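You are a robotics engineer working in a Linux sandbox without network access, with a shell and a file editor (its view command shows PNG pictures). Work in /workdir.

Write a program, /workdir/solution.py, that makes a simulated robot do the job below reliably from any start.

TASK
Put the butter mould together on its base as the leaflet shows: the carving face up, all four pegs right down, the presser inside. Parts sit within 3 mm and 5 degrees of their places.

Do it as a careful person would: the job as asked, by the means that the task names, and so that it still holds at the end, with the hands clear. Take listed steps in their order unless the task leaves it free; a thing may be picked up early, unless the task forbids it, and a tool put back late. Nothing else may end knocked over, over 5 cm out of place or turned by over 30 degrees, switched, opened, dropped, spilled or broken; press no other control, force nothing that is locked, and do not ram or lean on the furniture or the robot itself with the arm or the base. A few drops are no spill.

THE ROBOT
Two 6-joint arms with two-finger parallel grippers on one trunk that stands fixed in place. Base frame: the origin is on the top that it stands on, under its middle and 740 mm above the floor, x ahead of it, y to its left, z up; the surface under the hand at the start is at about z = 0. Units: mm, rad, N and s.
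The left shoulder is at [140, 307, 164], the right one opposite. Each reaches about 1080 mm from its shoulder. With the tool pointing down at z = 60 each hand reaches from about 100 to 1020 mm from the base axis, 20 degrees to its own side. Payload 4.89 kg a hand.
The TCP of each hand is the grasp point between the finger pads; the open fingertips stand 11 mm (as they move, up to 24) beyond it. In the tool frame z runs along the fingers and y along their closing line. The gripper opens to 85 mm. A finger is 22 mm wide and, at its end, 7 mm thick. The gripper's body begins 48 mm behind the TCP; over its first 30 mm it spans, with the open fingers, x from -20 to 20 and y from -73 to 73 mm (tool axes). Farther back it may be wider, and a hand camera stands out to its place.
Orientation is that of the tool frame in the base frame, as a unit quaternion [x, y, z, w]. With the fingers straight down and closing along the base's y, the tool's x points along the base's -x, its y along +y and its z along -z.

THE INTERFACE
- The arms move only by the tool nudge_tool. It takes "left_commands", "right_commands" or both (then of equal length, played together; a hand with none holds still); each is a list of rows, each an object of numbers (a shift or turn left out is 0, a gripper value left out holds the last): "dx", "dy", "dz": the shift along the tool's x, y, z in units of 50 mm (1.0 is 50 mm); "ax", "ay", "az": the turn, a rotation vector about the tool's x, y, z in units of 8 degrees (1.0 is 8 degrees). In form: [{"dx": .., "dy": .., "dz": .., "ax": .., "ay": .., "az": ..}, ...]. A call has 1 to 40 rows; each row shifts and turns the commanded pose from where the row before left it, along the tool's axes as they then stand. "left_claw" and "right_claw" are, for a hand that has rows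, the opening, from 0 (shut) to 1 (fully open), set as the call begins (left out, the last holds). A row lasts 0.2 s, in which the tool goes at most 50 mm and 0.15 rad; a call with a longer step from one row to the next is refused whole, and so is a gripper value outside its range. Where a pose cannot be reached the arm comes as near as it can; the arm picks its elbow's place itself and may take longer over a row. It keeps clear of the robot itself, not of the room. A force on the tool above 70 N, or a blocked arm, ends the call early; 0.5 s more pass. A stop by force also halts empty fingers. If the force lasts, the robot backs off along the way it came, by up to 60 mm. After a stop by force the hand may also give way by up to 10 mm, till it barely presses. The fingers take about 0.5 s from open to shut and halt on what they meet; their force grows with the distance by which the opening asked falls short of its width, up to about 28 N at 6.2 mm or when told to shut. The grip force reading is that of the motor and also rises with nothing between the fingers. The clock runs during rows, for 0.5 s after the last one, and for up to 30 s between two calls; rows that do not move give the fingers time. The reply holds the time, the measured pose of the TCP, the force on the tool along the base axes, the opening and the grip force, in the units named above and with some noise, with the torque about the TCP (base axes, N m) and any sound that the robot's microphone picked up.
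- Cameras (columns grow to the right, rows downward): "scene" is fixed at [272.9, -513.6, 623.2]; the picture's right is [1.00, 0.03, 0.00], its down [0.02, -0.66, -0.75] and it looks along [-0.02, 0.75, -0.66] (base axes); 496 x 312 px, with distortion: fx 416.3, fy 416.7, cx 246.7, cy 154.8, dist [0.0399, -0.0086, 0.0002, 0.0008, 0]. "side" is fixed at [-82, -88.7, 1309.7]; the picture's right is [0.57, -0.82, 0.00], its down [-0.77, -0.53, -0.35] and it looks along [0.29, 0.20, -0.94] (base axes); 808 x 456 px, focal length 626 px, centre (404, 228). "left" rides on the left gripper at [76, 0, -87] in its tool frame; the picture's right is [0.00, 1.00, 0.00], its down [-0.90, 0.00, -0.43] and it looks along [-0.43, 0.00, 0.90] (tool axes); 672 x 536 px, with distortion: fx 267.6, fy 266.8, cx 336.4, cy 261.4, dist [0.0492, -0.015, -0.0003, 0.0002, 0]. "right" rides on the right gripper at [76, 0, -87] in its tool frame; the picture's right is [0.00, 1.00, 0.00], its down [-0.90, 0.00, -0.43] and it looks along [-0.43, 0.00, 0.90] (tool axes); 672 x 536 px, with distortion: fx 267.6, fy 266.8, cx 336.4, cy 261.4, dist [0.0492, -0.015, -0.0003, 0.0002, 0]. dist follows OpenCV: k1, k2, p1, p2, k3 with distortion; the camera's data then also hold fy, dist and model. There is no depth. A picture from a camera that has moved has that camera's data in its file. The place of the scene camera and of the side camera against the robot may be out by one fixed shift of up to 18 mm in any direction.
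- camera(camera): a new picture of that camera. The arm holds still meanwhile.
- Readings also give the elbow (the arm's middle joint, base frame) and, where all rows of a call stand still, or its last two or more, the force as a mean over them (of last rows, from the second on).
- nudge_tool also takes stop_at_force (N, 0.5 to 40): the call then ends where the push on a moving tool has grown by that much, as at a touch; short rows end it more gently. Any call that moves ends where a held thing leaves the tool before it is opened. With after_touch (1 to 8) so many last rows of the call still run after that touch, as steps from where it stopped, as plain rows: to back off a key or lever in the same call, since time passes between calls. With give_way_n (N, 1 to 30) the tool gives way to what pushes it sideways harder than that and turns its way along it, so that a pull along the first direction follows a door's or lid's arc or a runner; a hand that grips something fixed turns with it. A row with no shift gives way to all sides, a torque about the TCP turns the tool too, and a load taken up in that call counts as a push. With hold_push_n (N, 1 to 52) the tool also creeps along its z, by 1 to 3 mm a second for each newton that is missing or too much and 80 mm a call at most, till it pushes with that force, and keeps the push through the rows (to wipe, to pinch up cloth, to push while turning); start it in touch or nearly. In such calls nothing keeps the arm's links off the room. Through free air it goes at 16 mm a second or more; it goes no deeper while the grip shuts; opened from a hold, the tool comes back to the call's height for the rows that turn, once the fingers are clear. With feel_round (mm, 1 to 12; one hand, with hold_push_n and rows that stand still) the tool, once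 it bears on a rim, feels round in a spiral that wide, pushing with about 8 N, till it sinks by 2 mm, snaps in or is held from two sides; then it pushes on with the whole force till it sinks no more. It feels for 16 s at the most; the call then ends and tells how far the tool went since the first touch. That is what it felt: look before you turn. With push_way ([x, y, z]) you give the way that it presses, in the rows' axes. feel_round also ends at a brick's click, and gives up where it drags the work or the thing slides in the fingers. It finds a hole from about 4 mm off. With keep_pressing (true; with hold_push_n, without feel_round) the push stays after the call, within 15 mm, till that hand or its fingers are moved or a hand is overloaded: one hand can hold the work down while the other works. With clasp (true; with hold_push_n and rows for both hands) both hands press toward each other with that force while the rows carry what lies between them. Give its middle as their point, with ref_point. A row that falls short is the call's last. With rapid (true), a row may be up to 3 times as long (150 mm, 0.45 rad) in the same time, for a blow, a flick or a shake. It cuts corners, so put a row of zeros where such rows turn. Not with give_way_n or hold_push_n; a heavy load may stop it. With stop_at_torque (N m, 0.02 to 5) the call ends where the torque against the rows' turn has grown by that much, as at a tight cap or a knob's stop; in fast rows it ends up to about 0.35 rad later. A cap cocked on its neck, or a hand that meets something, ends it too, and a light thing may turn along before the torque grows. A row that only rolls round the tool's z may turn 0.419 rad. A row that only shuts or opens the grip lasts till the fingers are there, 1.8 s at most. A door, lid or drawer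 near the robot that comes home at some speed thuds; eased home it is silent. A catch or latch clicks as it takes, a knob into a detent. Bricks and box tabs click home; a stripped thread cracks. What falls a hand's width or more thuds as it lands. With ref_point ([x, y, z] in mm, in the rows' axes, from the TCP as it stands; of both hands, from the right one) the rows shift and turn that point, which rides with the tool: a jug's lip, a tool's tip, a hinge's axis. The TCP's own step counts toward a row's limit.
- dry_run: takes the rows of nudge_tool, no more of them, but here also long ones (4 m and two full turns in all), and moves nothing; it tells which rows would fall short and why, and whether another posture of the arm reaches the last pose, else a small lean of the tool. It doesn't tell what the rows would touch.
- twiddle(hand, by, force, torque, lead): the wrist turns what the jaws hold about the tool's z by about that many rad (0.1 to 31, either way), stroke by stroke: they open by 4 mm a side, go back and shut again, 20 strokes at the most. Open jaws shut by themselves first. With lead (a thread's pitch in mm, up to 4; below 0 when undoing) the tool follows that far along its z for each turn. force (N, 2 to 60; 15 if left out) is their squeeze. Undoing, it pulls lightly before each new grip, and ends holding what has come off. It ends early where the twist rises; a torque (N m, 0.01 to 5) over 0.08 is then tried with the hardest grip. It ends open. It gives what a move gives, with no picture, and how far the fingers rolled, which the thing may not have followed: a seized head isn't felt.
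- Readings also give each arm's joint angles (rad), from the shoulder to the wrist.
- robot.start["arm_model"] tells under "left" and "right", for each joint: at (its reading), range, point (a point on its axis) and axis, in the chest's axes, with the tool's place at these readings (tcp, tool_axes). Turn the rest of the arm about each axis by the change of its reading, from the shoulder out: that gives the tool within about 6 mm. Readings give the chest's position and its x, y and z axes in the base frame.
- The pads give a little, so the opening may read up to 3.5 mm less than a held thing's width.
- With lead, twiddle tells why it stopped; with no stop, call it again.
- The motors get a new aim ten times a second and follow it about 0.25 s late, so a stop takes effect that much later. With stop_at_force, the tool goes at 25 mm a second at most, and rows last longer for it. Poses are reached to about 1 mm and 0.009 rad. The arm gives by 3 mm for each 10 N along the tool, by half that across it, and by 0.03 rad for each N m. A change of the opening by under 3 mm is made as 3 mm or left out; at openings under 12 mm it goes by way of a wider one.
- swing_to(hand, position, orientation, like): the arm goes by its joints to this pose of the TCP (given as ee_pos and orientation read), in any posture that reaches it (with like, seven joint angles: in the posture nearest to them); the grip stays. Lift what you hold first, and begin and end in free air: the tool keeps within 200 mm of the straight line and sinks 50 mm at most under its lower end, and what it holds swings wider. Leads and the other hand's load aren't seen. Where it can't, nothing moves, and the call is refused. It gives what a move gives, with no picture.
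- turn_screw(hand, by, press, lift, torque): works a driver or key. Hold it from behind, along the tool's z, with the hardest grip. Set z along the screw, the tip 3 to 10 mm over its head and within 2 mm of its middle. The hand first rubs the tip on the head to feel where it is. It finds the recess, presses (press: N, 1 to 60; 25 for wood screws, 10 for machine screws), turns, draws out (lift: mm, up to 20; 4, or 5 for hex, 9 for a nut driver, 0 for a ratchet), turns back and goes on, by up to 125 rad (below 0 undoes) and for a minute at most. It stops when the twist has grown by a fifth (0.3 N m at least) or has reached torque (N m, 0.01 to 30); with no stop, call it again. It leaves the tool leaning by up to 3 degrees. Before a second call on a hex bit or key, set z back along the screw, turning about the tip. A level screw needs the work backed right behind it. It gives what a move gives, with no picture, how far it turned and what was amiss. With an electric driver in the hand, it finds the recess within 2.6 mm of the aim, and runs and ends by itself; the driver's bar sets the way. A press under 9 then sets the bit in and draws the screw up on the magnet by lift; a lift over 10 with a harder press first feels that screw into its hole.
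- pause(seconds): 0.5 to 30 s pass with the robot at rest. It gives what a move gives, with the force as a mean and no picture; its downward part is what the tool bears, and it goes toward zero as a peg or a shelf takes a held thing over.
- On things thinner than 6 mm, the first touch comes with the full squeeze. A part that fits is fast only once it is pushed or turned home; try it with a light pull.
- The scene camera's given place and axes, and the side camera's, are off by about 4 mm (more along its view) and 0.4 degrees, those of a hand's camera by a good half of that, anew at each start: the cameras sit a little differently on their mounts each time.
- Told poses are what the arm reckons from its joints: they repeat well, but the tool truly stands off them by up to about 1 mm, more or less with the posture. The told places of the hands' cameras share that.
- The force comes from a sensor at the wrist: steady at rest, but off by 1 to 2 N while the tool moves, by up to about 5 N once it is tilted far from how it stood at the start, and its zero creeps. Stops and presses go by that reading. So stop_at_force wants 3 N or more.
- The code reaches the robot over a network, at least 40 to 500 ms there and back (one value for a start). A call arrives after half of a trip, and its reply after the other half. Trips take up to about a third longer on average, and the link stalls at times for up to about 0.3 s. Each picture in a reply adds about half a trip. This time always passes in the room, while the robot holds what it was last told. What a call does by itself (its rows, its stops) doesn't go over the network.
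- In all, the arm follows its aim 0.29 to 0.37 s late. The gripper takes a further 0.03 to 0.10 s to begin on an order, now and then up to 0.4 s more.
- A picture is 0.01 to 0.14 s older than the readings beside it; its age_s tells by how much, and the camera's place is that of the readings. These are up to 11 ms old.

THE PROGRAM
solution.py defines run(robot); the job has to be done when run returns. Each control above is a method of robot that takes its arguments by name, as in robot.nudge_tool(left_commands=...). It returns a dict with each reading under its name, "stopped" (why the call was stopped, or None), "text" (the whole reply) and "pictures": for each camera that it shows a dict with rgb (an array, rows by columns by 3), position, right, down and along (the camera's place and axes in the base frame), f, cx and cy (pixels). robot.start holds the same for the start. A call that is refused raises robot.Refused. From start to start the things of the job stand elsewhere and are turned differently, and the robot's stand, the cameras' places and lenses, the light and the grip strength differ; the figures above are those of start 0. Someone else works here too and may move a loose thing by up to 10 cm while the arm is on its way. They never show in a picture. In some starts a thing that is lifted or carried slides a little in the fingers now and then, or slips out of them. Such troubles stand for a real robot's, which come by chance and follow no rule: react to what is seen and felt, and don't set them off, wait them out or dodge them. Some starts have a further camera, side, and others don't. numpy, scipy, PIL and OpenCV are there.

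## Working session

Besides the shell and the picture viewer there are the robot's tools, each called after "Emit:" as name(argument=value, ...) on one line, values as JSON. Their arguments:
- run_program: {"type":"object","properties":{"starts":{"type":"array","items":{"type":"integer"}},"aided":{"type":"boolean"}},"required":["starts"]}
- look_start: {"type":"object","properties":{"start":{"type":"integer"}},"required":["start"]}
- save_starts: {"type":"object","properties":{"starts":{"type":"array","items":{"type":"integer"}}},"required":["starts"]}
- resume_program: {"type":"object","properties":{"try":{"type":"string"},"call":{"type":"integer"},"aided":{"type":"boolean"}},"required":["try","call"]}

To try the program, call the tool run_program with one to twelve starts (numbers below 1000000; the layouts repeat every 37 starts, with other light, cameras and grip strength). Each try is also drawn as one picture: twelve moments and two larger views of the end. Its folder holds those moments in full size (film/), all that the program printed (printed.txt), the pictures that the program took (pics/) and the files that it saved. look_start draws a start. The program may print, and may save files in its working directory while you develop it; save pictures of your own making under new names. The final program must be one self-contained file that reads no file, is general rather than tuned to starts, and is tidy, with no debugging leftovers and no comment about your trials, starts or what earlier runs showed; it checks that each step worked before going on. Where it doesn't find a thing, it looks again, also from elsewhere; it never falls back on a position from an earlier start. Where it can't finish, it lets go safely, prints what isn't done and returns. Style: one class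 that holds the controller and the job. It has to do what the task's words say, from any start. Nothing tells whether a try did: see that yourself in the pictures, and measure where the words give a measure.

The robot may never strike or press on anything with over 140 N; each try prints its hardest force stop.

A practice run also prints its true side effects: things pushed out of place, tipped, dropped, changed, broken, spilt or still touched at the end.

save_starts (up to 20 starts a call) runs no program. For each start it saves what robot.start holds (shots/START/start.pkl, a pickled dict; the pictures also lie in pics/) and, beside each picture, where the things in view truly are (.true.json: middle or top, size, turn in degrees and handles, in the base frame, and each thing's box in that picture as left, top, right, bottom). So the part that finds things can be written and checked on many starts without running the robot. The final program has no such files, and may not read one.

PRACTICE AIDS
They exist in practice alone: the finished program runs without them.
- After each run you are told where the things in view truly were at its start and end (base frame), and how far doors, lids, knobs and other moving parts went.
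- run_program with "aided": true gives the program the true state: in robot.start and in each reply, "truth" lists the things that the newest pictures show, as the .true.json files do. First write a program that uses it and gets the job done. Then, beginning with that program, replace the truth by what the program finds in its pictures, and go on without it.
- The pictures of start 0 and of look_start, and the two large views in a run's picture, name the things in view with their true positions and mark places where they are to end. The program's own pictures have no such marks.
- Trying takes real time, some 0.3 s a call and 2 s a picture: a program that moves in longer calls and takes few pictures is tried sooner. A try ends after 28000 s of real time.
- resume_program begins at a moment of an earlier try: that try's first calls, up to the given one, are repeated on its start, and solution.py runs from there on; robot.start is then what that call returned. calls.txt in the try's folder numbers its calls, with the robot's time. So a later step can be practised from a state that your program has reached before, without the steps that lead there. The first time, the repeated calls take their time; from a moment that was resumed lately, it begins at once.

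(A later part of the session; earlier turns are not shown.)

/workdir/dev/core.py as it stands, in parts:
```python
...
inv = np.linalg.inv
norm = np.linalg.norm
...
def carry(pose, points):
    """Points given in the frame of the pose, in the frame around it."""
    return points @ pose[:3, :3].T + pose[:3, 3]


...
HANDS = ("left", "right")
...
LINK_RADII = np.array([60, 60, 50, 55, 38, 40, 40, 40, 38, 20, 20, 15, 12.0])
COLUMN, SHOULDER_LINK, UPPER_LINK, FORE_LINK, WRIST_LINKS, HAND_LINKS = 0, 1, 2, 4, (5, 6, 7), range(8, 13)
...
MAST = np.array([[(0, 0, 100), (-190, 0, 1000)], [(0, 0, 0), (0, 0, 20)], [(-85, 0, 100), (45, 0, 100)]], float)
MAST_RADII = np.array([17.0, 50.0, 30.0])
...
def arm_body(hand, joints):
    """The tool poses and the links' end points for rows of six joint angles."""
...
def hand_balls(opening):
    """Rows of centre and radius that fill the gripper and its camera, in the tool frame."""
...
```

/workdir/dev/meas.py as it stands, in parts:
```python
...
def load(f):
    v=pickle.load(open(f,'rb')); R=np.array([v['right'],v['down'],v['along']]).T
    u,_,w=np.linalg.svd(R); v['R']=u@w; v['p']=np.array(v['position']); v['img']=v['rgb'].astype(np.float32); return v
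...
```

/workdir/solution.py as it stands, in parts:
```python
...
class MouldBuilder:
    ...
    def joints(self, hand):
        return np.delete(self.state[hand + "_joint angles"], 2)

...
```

Emit:
run_program(starts=[1,8,9,14,17,21,25,26,30,31,33,36], aided=true)

```text
start 1: the program ran to its end; ended at 66 s after 28 calls; force stops 0; side effects: none; picture: runs/010_start1/film.png
truly, at the start (base frame, mm): mould base middle [348.0, 104.0, 13.0], turned 87.0 degrees; carved plate middle [115.0, 219.0, 7.0], turned -165.0 degrees; end board middle [120.0, 28.0, 28.0], turned 129.0 degrees; side board middle [251.0, 386.0, 28.0], turned -149.0 degrees; end board middle [13.0, -127.0, 28.0], turned 176.0 degrees; side board middle [409.0, 311.0, 28.0], turned 6.0 degrees; corner peg middle [344.0, -76.0, 49.0], turned -77.0 degrees; corner peg middle [355.0, -125.0, 49.0], turned -77.0 degrees; corner peg middle [367.0, -173.0, 49.0], turned -77.0 degrees; corner peg middle [378.0, -222.0, 49.0], turned -77.0 degrees; butter presser middle [324.0, -356.0, 42.0], turned 79.0 degrees; leaflet middle [611.0, 50.0, 133.0], turned -90.0 degrees; buttermilk basin middle [600.0, -410.0, 43.0], turned -90.0 degrees; peg block middle [361.0, -149.0, 18.0], turned -77.0 degrees
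truly, at the end (base frame, mm): mould base middle [348.0, 104.0, 13.0], turned 87.0 degrees; carved plate middle [115.0, 219.0, 7.0], turned -165.0 degrees; end board middle [120.0, 28.0, 28.0], turned 129.0 degrees; side board middle [251.0, 386.0, 28.0], turned -149.0 degrees; end board middle [13.0, -127.0, 28.0], turned 176.0 degrees; side board middle [409.0, 311.0, 28.0], turned 6.0 degrees; corner peg middle [344.0, -76.0, 49.0], turned -77.0 degrees; corner peg middle [355.0, -125.0, 49.0], turned -77.0 degrees; corner peg middle [367.0, -173.0, 49.0], turned -77.0 degrees; corner peg middle [378.0, -222.0, 49.0], turned -77.0 degrees; butter presser middle [324.0, -356.0, 42.0], turned 79.0 degrees; peg block middle [361.0, -149.0, 18.0], turned -77.0 degrees

start 8: the program ran to its end; ended at 75 s after 28 calls; force stops 0; side effects: none; picture: runs/010_start8/film.png
truly, at the start (base frame, mm): mould base middle [203.0, 134.0, 13.0], turned -17.0 degrees; carved plate middle [455.0, 164.0, 7.0], turned 93.0 degrees; end board middle [550.0, -205.0, 28.0], turned 21.0 degrees; side board middle [210.0, 332.0, 28.0], turned 69.0 degrees; end board middle [285.0, -32.0, 28.0], turned -107.0 degrees; side board middle [406.0, 435.0, 28.0], turned -134.0 degrees; corner peg middle [400.0, -8.0, 49.0], turned -92.0 degrees; corner peg middle [398.0, -58.0, 49.0], turned -92.0 degrees; corner peg middle [397.0, -108.0, 49.0], turned -92.0 degrees; corner peg middle [396.0, -158.0, 49.0], turned -92.0 degrees; butter presser middle [320.0, -251.0, 42.0], turned 174.0 degrees; leaflet middle [624.0, 85.0, 133.0], turned -88.0 degrees; buttermilk basin middle [650.0, -360.0, 43.0], turned -90.0 degrees; chicory canister middle [690.0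, -680.0, 67.0], turned -82.0 degrees; peg block middle [398.0, -83.0, 18.0], turned -92.0 degrees; cocoa canister middle [690.0, -805.0, 57.0], turned -96.0 degrees
truly, at the end (base frame, mm): mould base middle [203.0, 134.0, 13.0], turned -17.0 degrees; carved plate middle [455.0, 164.0, 7.0], turned 93.0 degrees; end board middle [550.0, -205.0, 28.0], turned 21.0 degrees; side board middle [210.0, 332.0, 28.0], turned 69.0 degrees; end board middle [285.0, -32.0, 28.0], turned -107.0 degrees; side board middle [406.0, 435.0, 28.0], turned -134.0 degrees; corner peg middle [400.0, -8.0, 49.0], turned -92.0 degrees; corner peg middle [398.0, -58.0, 49.0], turned -92.0 degrees; corner peg middle [397.0, -108.0, 49.0], turned -92.0 degrees; corner peg middle [396.0, -158.0, 49.0], turned -92.0 degrees; butter presser middle [320.0, -251.0, 42.0], turned 174.0 degrees; peg block middle [398.0, -83.0, 18.0], turned -92.0 degrees

start 9: the program ran to its end; ended at 69 s after 28 calls; force stops 0; side effects: none; picture: runs/010_start9/film.png
truly, at the start (base frame, mm): mould base middle [393.0, 211.0, 13.0], turned -170.0 degrees; carved plate middle [446.0, 382.0, 7.0], turned 0.0 degrees; end board middle [480.0, -124.0, 28.0], turned 91.0 degrees; side board middle [67.0, 201.0, 28.0], turned 105.0 degrees; end board middle [253.0, -60.0, 28.0], turned -123.0 degrees; side board middle [187.0, 216.0, 28.0], turned 69.0 degrees; corner peg middle [424.0, -5.0, 49.0], turned -91.0 degrees; corner peg middle [423.0, -55.0, 49.0], turned -91.0 degrees; corner peg middle [421.0, -105.0, 49.0], turned -91.0 degrees; corner peg middle [420.0, -155.0, 49.0], turned -91.0 degrees; butter presser middle [209.0, -204.0, 42.0], turned 64.0 degrees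; leaflet middle [638.0, 162.0, 133.0], turned -93.0 degrees; buttermilk basin middle [650.0, -310.0, 43.0], turned -90.0 degrees; peg block middle [422.0, -80.0, 18.0], turned -91.0 degrees; chicory canister middle [690.0, -630.0, 67.0], turned -82.0 degrees
truly, at the end (base frame, mm): mould base middle [393.0, 211.0, 13.0], turned -170.0 degrees; carved plate middle [446.0, 382.0, 7.0], turned 0.0 degrees; end board middle [480.0, -124.0, 28.0], turned 91.0 degrees; side board middle [67.0, 201.0, 28.0], turned 105.0 degrees; end board middle [253.0, -60.0, 28.0], turned -123.0 degrees; side board middle [187.0, 216.0, 28.0], turned 69.0 degrees; corner peg middle [424.0, -5.0, 49.0], turned -91.0 degrees; corner peg middle [423.0, -55.0, 49.0], turned -91.0 degrees; corner peg middle [421.0, -105.0, 49.0], turned -91.0 degrees; corner peg middle [420.0, -155.0, 49.0], turned -91.0 degrees; butter presser middle [209.0, -204.0, 42.0], turned 64.0 degrees; peg block middle [422.0, -80.0, 18.0], turned -91.0 degrees

start 14: the program ran to its end; ended at 78 s after 28 calls; force stops 0; side effects: none; picture: runs/010_start14/film.png
truly, at the start (base frame, mm): mould base middle [205.0, 170.0, 13.0], turned -90.0 degrees; carved plate middle [168.0, -9.0, 7.0], turned 16.0 degrees; end board middle [383.0, 30.0, 28.0], turned -85.0 degrees; side board middle [305.0, 153.0, 28.0], turned -93.0 degrees; end board middle [339.0, 273.0, 28.0], turned -36.0 degrees; side board middle [250.0, 517.0, 28.0], turned 109.0 degrees; corner peg middle [278.0, 23.0, 49.0], turned -91.0 degrees; corner peg middle [276.0, -27.0, 49.0], turned -91.0 degrees; corner peg middle [275.0, -77.0, 49.0], turned -91.0 degrees; corner peg middle [274.0, -127.0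, 49.0], turned -91.0 degrees; butter presser middle [144.0, -245.0, 42.0], turned 20.0 degrees; leaflet middle [544.0, 243.0, 133.0], turned -89.0 degrees; buttermilk basin middle [550.0, -310.0, 43.0], turned -90.0 degrees; butter paddle middle [430.0, 624.0, 7.0], turned 93.0 degrees; peg block middle [276.0, -52.0, 18.0], turned -91.0 degrees
truly, at the end (base frame, mm): mould base middle [205.0, 170.0, 13.0], turned -90.0 degrees; carved plate middle [168.0, -9.0, 7.0], turned 16.0 degrees; end board middle [383.0, 30.0, 28.0], turned -85.0 degrees; side board middle [305.0, 153.0, 28.0], turned -93.0 degrees; end board middle [339.0, 273.0, 28.0], turned -36.0 degrees; side board middle [250.0, 517.0, 28.0], turned 109.0 degrees; corner peg middle [278.0, 23.0, 49.0], turned -91.0 degrees; corner peg middle [276.0, -27.0, 49.0], turned -91.0 degrees; corner peg middle [275.0, -77.0, 49.0], turned -91.0 degrees; corner peg middle [274.0, -127.0, 49.0], turned -91.0 degrees; butter presser middle [144.0, -245.0, 42.0], turned 20.0 degrees; peg block middle [276.0, -52.0, 18.0], turned -91.0 degrees

start 17: the program ran to its end; ended at 69 s after 28 calls; force stops 0; side effects: none; picture: runs/010_start17/film.png
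truly, at the start (base frame, mm): mould base middle [328.0, 154.0, 13.0], turned 173.0 degrees; carved plate middle [171.0, 302.0, 7.0], turned -26.0 degrees; end board middle [110.0, -42.0, 28.0], turned -10.0 degrees; side board middle [99.0, 208.0, 28.0], turned 4.0 degrees; end board middle [185.0, 113.0, 28.0], turned 91.0 degrees; side board middle [339.0, 364.0, 28.0], turned 170.0 degrees; corner peg middle [405.0, 11.0, 49.0], turned -108.0 degrees; corner peg middle [389.0, -37.0, 49.0], turned -108.0 degrees; corner peg middle [374.0, -85.0, 49.0], turned -108.0 degrees; corner peg middle [358.0, -132.0, 49.0], turned -108.0 degrees; butter presser middle [234.0, -165.0, 42.0], turned -84.0 degrees; buttermilk basin middle [600.0, -310.0, 43.0], turned -90.0 degrees; leaflet middle [587.0, 101.0, 133.0], turned -87.0 degrees; peg block middle [381.0, -61.0, 18.0], turned -108.0 degrees; butter paddle middle [480.0, 624.0, 7.0], turned 93.0 degrees
truly, at the end (base frame, mm): mould base middle [328.0, 154.0, 13.0], turned 173.0 degrees; carved plate middle [171.0, 302.0, 7.0], turned -26.0 degrees; end board middle [110.0, -42.0, 28.0], turned -10.0 degrees; side board middle [99.0, 208.0, 28.0], turned 4.0 degrees; end board middle [185.0, 113.0, 28.0], turned 91.0 degrees; side board middle [339.0, 364.0, 28.0], turned 170.0 degrees; corner peg middle [405.0, 11.0, 49.0], turned -108.0 degrees; corner peg middle [389.0, -37.0, 49.0], turned -108.0 degrees; corner peg middle [374.0, -85.0, 49.0], turned -108.0 degrees; corner peg middle [358.0, -132.0, 49.0], turned -108.0 degrees; butter presser middle [234.0, -165.0, 42.0], turned -84.0 degrees; peg block middle [381.0, -61.0, 18.0], turned -108.0 degrees

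start 21: the program ran to its end; ended at 70 s after 28 calls; force stops 0; side effects: none; picture: runs/010_start21/film.png
truly, at the start (base frame, mm): mould base middle [337.0, -16.0, 13.0], turned 11.0 degrees; carved plate middle [535.0, 181.0, 7.0], turned 75.0 degrees; end board middle [246.0, -217.0, 28.0], turned -67.0 degrees; side board middle [322.0, 270.0, 28.0], turned 33.0 degrees; end board middle [171.0, -10.0, 28.0], turned 84.0 degrees; side board middle [117.0, 211.0, 28.0], turned 79.0 degrees; corner peg middle [353.0, -185.0, 49.0], turned -97.0 degrees; corner peg middle [347.0, -235.0, 49.0], turned -97.0 degrees; corner peg middle [341.0, -284.0, 49.0], turned -97.0 degrees; corner peg middle [335.0, -334.0, 49.0], turned -97.0 degrees; butter presser middle [224.0, -437.0, 42.0], turned 121.0 degrees; leaflet middle [612.0, -140.0, 133.0], turned -85.0 degrees; buttermilk basin middle [650.0, -510.0, 43.0], turned -90.0 degrees; peg block middle [344.0, -259.0, 18.0], turned -97.0 degrees
truly, at the end (base frame, mm): mould base middle [337.0, -16.0, 13.0], turned 11.0 degrees; carved plate middle [535.0, 181.0, 7.0], turned 75.0 degrees; end board middle [246.0, -217.0, 28.0], turned -67.0 degrees; side board middle [322.0, 270.0, 28.0], turned 33.0 degrees; end board middle [171.0, -10.0, 28.0], turned 84.0 degrees; side board middle [117.0, 211.0, 28.0], turned 79.0 degrees; corner peg middle [353.0, -185.0, 49.0], turned -97.0 degrees; corner peg middle [347.0, -235.0, 49.0], turned -97.0 degrees; corner peg middle [341.0, -284.0, 49.0], turned -97.0 degrees; corner peg middle [335.0, -334.0, 49.0], turned -97.0 degrees; butter presser middle [224.0, -437.0, 42.0], turned 121.0 degrees

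start 25: the program ran to its end; ended at 69 s after 28 calls; force stops 0; side effects: none; picture: runs/010_start25/film.png
truly, at the start (base frame, mm): mould base middle [395.0, 202.0, 13.0], turned 141.0 degrees; carved plate middle [267.0, 422.0, 7.0], turned 6.0 degrees; end board middle [165.0, 124.0, 28.0], turned 137.0 degrees; side board middle [218.0, 510.0, 28.0], turned 159.0 degrees; end board middle [264.0, -196.0, 28.0], turned 111.0 degrees; side board middle [458.0, 489.0, 28.0], turned -109.0 degrees; corner peg middle [359.0, 20.0, 49.0], turned -67.0 degrees; corner peg middle [379.0, -26.0, 49.0], turned -67.0 degrees; corner peg middle [398.0, -72.0, 49.0], turned -67.0 degrees; corner peg middle [418.0, -118.0, 49.0], turned -67.0 degrees; butter presser middle [179.0, -119.0, 42.0], turned -89.0 degrees; peg block middle [388.0, -49.0, 18.0], turned -67.0 degrees; leaflet middle [641.0, 170.0, 133.0], turned -88.0 degrees; buttermilk basin middle [650.0, -310.0, 43.0], turned -90.0 degrees
truly, at the end (base frame, mm): mould base middle [395.0, 202.0, 13.0], turned 141.0 degrees; carved plate middle [267.0, 422.0, 7.0], turned 6.0 degrees; end board middle [165.0, 124.0, 28.0], turned 137.0 degrees; side board middle [218.0, 510.0, 28.0], turned 159.0 degrees; end board middle [264.0, -196.0, 28.0], turned 111.0 degrees; side board middle [458.0, 489.0, 28.0], turned -109.0 degrees; corner peg middle [359.0, 20.0, 49.0], turned -67.0 degrees; corner peg middle [379.0, -26.0, 49.0], turned -67.0 degrees; corner peg middle [398.0, -72.0, 49.0], turned -67.0 degrees; corner peg middle [418.0, -118.0, 49.0], turned -67.0 degrees; butter presser middle [179.0, -119.0, 42.0], turned -89.0 degrees; peg block middle [388.0, -49.0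, 18.0], turned -67.0 degrees

start 26: the program ran to its end; ended at 79 s after 28 calls; force stops 0; side effects: none; picture: runs/010_start26/film.png
truly, at the start (base frame, mm): mould base middle [190.0, 230.0, 13.0], turned 28.0 degrees; carved plate middle [401.0, 163.0, 7.0], turned 71.0 degrees; end board middle [333.0, 35.0, 28.0], turned 55.0 degrees; side board middle [506.0, 466.0, 28.0], turned -133.0 degrees; end board middle [206.0, 3.0, 28.0], turned -83.0 degrees; side board middle [427.0, 277.0, 28.0], turned 162.0 degrees; corner peg middle [414.0, 44.0, 49.0], turned -83.0 degrees; corner peg middle [419.0, -6.0, 49.0], turned -83.0 degrees; corner peg middle [425.0, -56.0, 49.0], turned -83.0 degrees; corner peg middle [431.0, -105.0, 49.0], turned -83.0 degrees; butter presser middle [204.0, -212.0, 42.0], turned 37.0 degrees; buttermilk basin middle [650.0, -310.0, 43.0], turned -90.0 degrees; leaflet middle [640.0, 104.0, 133.0], turned -91.0 degrees; peg block middle [422.0, -31.0, 18.0], turned -83.0 degrees; butter paddle middle [530.0, 624.0, 7.0], turned 93.0 degrees
truly, at the end (base frame, mm): mould base middle [190.0, 230.0, 13.0], turned 28.0 degrees; carved plate middle [401.0, 163.0, 7.0], turned 71.0 degrees; end board middle [333.0, 35.0, 28.0], turned 55.0 degrees; side board middle [506.0, 466.0, 28.0], turned -133.0 degrees; end board middle [206.0, 3.0, 28.0], turned -83.0 degrees; side board middle [427.0, 277.0, 28.0], turned 162.0 degrees; corner peg middle [414.0, 44.0, 49.0], turned -83.0 degrees; corner peg middle [419.0, -6.0, 49.0], turned -83.0 degrees; corner peg middle [425.0, -56.0, 49.0], turned -83.0 degrees; corner peg middle [431.0, -105.0, 49.0], turned -83.0 degrees; butter presser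 middle [204.0, -212.0, 42.0], turned 37.0 degrees; peg block middle [422.0, -31.0, 18.0], turned -83.0 degrees

start 30: the program ran to its end; ended at 67 s after 28 calls; force stops 0; side effects: none; picture: runs/010_start30/film.png
truly, at the start (base frame, mm): mould base middle [275.0, 129.0, 13.0], turned 11.0 degrees; carved plate middle [39.0, 209.0, 7.0], turned -6.0 degrees; end board middle [159.0, -12.0, 28.0], turned -159.0 degrees; side board middle [338.0, 342.0, 28.0], turned 58.0 degrees; end board middle [66.0, -93.0, 28.0], turned 106.0 degrees; side board middle [447.0, 356.0, 28.0], turned 92.0 degrees; corner peg middle [286.0, -32.0, 49.0], turned -63.0 degrees; corner peg middle [308.0, -77.0, 49.0], turned -63.0 degrees; corner peg middle [331.0, -122.0, 49.0], turned -63.0 degrees; corner peg middle [353.0, -166.0, 49.0], turned -63.0 degrees; butter presser middle [221.0, -272.0, 42.0], turned 153.0 degrees; buttermilk basin middle [600.0, -360.0, 43.0], turned -90.0 degrees; leaflet middle [568.0, -19.0, 133.0], turned -86.0 degrees; chicory canister middle [640.0, -680.0, 67.0], turned -82.0 degrees; peg block middle [319.0, -99.0, 18.0], turned -63.0 degrees
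truly, at the end (base frame, mm): mould base middle [275.0, 129.0, 13.0], turned 11.0 degrees; carved plate middle [39.0, 209.0, 7.0], turned -6.0 degrees; end board middle [159.0, -12.0, 28.0], turned -159.0 degrees; side board middle [338.0, 342.0, 28.0], turned 58.0 degrees; end board middle [66.0, -93.0, 28.0], turned 106.0 degrees; side board middle [447.0, 356.0, 28.0], turned 92.0 degrees; corner peg middle [286.0, -32.0, 49.0], turned -63.0 degrees; corner peg middle [308.0, -77.0, 49.0], turned -63.0 degrees; corner peg middle [331.0, -122.0, 49.0], turned -63.0 degrees; corner peg middle [353.0, -166.0, 49.0], turned -63.0 degrees; butter presser middle [221.0, -272.0, 42.0], turned 153.0 degrees; peg block middle [319.0, -99.0, 18.0], turned -63.0 degrees

start 31: the program ran to its end; ended at 67 s after 28 calls; force stops 0; side effects: none; picture: runs/010_start31/film.png
truly, at the start (base frame, mm): mould base middle [301.0, -127.0, 13.0], turned 93.0 degrees; carved plate middle [110.0, -89.0, 7.0], turned 127.0 degrees; end board middle [55.0, -226.0, 28.0], turned -153.0 degrees; side board middle [236.0, 142.0, 28.0], turned -17.0 degrees; end board middle [164.0, -226.0, 28.0], turned -64.0 degrees; side board middle [598.0, 9.0, 28.0], turned -13.0 degrees; corner peg middle [453.0, -250.0, 49.0], turned -97.0 degrees; corner peg middle [447.0, -300.0, 49.0], turned -97.0 degrees; corner peg middle [441.0, -349.0, 49.0], turned -97.0 degrees; corner peg middle [435.0, -399.0, 49.0], turned -97.0 degrees; butter presser middle [343.0, -480.0, 42.0], turned -90.0 degrees; peg block middle [444.0, -324.0, 18.0], turned -97.0 degrees; leaflet middle [630.0, -247.0, 133.0], turned -89.0 degrees; buttermilk basin middle [650.0,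 -610.0, 43.0], turned -90.0 degrees
truly, at the end (base frame, mm): mould base middle [301.0, -127.0, 13.0], turned 93.0 degrees; carved plate middle [110.0, -89.0, 7.0], turned 127.0 degrees; end board middle [55.0, -226.0, 28.0], turned -153.0 degrees; side board middle [236.0, 142.0, 28.0], turned -17.0 degrees; end board middle [164.0, -226.0, 28.0], turned -64.0 degrees; side board middle [598.0, 9.0, 28.0], turned -13.0 degrees; corner peg middle [453.0, -250.0, 49.0], turned -97.0 degrees; corner peg middle [447.0, -300.0, 49.0], turned -97.0 degrees; corner peg middle [441.0, -349.0, 49.0], turned -97.0 degrees; corner peg middle [435.0, -399.0, 49.0], turned -97.0 degrees; butter presser middle [343.0, -480.0, 42.0], turned -90.0 degrees

start 33: the program ran to its end; ended at 66 s after 28 calls; force stops 0; side effects: none; picture: runs/010_start33/film.png
truly, at the start (base frame, mm): mould base middle [383.0, 198.0, 13.0], turned 147.0 degrees; carved plate middle [195.0, 416.0, 7.0], turned -169.0 degrees; end board middle [238.0, -28.0, 28.0], turned 167.0 degrees; side board middle [461.0, 443.0, 28.0], turned -77.0 degrees; end board middle [496.0, -92.0, 28.0], turned 80.0 degrees; side board middle [172.0, 108.0, 28.0], turned 60.0 degrees; corner peg middle [411.0, 18.0, 49.0], turned -98.0 degrees; corner peg middle [404.0, -31.0, 49.0], turned -98.0 degrees; corner peg middle [398.0, -81.0, 49.0], turned -98.0 degrees; corner peg middle [391.0, -130.0, 49.0], turned -98.0 degrees; butter presser middle [112.0, -105.0, 42.0], turned -38.0 degrees; buttermilk basin middle [650.0, -310.0, 43.0], turned -90.0 degrees; leaflet middle [656.0, 188.0, 133.0], turned -92.0 degrees; peg block middle [401.0, -56.0, 18.0], turned -98.0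 degrees
truly, at the end (base frame, mm): mould base middle [383.0, 198.0, 13.0], turned 147.0 degrees; carved plate middle [195.0, 416.0, 7.0], turned -169.0 degrees; end board middle [238.0, -28.0, 28.0], turned 167.0 degrees; side board middle [461.0, 443.0, 28.0], turned -77.0 degrees; end board middle [496.0, -92.0, 28.0], turned 80.0 degrees; side board middle [172.0, 108.0, 28.0], turned 60.0 degrees; corner peg middle [411.0, 18.0, 49.0], turned -98.0 degrees; corner peg middle [404.0, -31.0, 49.0], turned -98.0 degrees; corner peg middle [398.0, -81.0, 49.0], turned -98.0 degrees; corner peg middle [391.0, -130.0, 49.0], turned -98.0 degrees; butter presser middle [112.0, -105.0, 42.0], turned -38.0 degrees; peg block middle [401.0, -56.0, 18.0], turned -98.0 degrees

start 36: the program ran to its end; ended at 65 s after 28 calls; force stops 0; side effects: none; picture: runs/010_start36/film.png
truly, at the start (base frame, mm): mould base middle [281.0, 195.0, 13.0], turned 2.0 degrees; carved plate middle [211.0, 482.0, 7.0], turned -154.0 degrees; end board middle [139.0, -87.0, 28.0], turned 171.0 degrees; side board middle [503.0, 365.0, 28.0], turned 77.0 degrees; end board middle [312.0, 87.0, 28.0], turned 1.0 degrees; side board middle [385.0, 380.0, 28.0], turned -8.0 degrees; corner peg middle [473.0, 9.0, 49.0], turned -109.0 degrees; corner peg middle [456.0, -38.0, 49.0], turned -109.0 degrees; corner peg middle [440.0, -85.0, 49.0], turned -109.0 degrees; corner peg middle [424.0, -133.0, 49.0], turned -109.0 degrees; butter presser middle [274.0, -218.0, 42.0], turned 154.0 degrees; buttermilk basin middle [650.0, -310.0, 43.0], turned -90.0 degrees; leaflet middle [657.0, 197.0, 133.0], turned -92.0 degrees; peg block middle [448.0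, -62.0, 18.0], turned -109.0 degrees
truly, at the end (base frame, mm): mould base middle [281.0, 195.0, 13.0], turned 2.0 degrees; carved plate middle [211.0, 482.0, 7.0], turned -154.0 degrees; end board middle [139.0, -87.0, 28.0], turned 171.0 degrees; side board middle [503.0, 365.0, 28.0], turned 77.0 degrees; end board middle [312.0, 87.0, 28.0], turned 1.0 degrees; side board middle [385.0, 380.0, 28.0], turned -8.0 degrees; corner peg middle [473.0, 9.0, 49.0], turned -109.0 degrees; corner peg middle [456.0, -38.0, 49.0], turned -109.0 degrees; corner peg middle [440.0, -85.0, 49.0], turned -109.0 degrees; corner peg middle [424.0, -133.0, 49.0], turned -109.0 degrees; butter presser middle [274.0, -218.0, 42.0], turned 154.0 degrees
```

```bash
cd /workdir; cat > src/d_vision.py <<'EOF'

# ---------------------------------------------------------------------------------------------
# Pictures of the hand cameras

CAMERA_MOUNT = np.array([[0, -0.9032, -0.4292, 75.6], [1, 0, 0, 0], [0, -0.4292, 0.9032, -87.1], [0, 0, 0, 1]])


def project(view, points):
    """The pixels of points given in the camera's frame."""
    depth = np.maximum(points[..., 2], 1.0)
    x, y = np.clip(points[..., 0] / depth, -1.7, 1.7), np.clip(points[..., 1] / depth, -1.4, 1.4)
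    k1, k2, p1, p2, k3 = view.dist
    square = np.minimum(x * x + y * y, 3.0)
    gain = 1 + square * (k1 + square * (k2 + square * k3))
    return view.centre + view.focal * np.stack([x * gain + 2 * p1 * x * y + p2 * (square + 2 * x * x),
                                                y * gain + 2 * p2 * x * y + p1 * (square + 2 * y * y)], -1)


def pixels_of(view, points):
    return project(view, carry(inv(view.camera), points))


def sample(image, pixels, smoothing=cv2.INTER_LINEAR):
    """The image's values at a two-dimensional array of pixels; zero outside of it."""
    return cv2.remap(image, pixels.astype(np.float32), None, smoothing)


def unblocked(view):
    """An image that is 1 where neither the robot nor the picture's border is in the way."""
    balls = hand_balls(view.opening)
    groups = [np.c_[carry(view.tool, balls[:, :3]), balls[:, 3] + 1][balls[:, 2] > -90]]
    bodies = [(MAST, MAST_RADII + 5)]
    for hand in HANDS:
        count = FORE_LINK if hand == view.hand else len(LINK_RADII)
        bodies.append((arm_body(hand, view.joints[hand])[1][0, :count], LINK_RADII[:count] + 8))
    for capsules, radii in bodies:
        for (a, b), radius in zip(capsules, radii):
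            spine = np.linspace(a, b, int(2 * norm(b - a) / radius) + 2)
            groups.append(np.c_[spine, np.full(len(spine), radius)])
    balls = np.vstack(groups)
    centres = carry(inv(view.camera), balls[:, :3])
    free = np.zeros(view.rgb.shape[:2], np.float32)
    free[3:425, 3:-3] = 1
    angles = np.linspace(0, 2 * np.pi, 16, endpoint=False)[:, None]
    for centre, radius in zip(centres, balls[:, 3]):
        if centre[2] > radius:
            across = np.cross(centre, (0, 1, 0))
            other = np.cross(centre, across)
            outline = centre + radius * (np.cos(angles) * across / norm(across) + np.sin(angles) * other / norm(other))
            cv2.fillConvexPoly(free, cv2.convexHull(project(view, outline).round().astype(np.int32)), 0)
    return free


def woodiness(view):
    """An image that goes from 0 on the grey top to 1 on wood, whatever the light's colour."""
    red, green, blue = np.log(cv2.GaussianBlur(view.image, (0, 0), 0.8) + 6).transpose(2, 0, 1)
    warmth = red - (green + blue) / 2
    top = np.percentile(warmth[(view.free > 0) & (green > np.median(green) - 0.3)], 25)
    return np.clip((warmth - top - 0.12) / 0.16, 0, 1)


def prepare(view):
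    view.image = view.rgb.astype(np.float32)
    view.free = unblocked(view)
    view.wood = woodiness(view)
    return view

EOF
cat > build.sh <<'EOF'
#!/bin/bash
# usage: build.sh [hook]
cd /workdir
cat src/[a-e]_*.py > dev/core.py
cat src/[a-z]_*.py > dev/full.py
if [ -n "$1" ]; then cat dev/full.py dev/hook_$1.py > solution.py; else cp dev/full.py solution.py; fi
python -c "import ast;ast.parse(open('solution.py').read())"
EOF
chmod +x build.sh; ./build.sh survey
cat > dev/t3.py <<'EOF'
import sys,pickle,time,glob; sys.path[:0]=['.','dev']
from core import *
ims=[]
for f in sorted(glob.glob('runs/01[0]*/views.pkl'))[:12]:
    V=pickle.load(open(f,'rb')); v=V[len(ims)]; t=time.time(); prepare(v); print(time.time()-t,end=' ')
    im=v.rgb[:,:,::-1].astype(float); im[...,1]=im[...,1]*(1-v.wood)+255*v.wood*0.8; im[...,0]+=90*(1-v.free)
    ims.append(cv2.resize(np.clip(im,0,255).astype(np.uint8)[:440],None,fx=.72,fy=.72,interpolation=cv2.INTER_AREA))
cv2.imwrite('a.jpg',np.vstack([np.hstack(ims[i:i+3]) for i in range(0,len(ims),3)]),[1,88])
EOF
python dev/t3.py
```

```text
0.03786873817443848 0.01931905746459961 0.027220726013183594 0.019032955169677734 0.017168045043945312 0.019275188446044922 0.026813268661499023 0.018195629119873047 0.02512049674987793 0.016072750091552734 0.014997005462646484 0.017953872680664062 
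```

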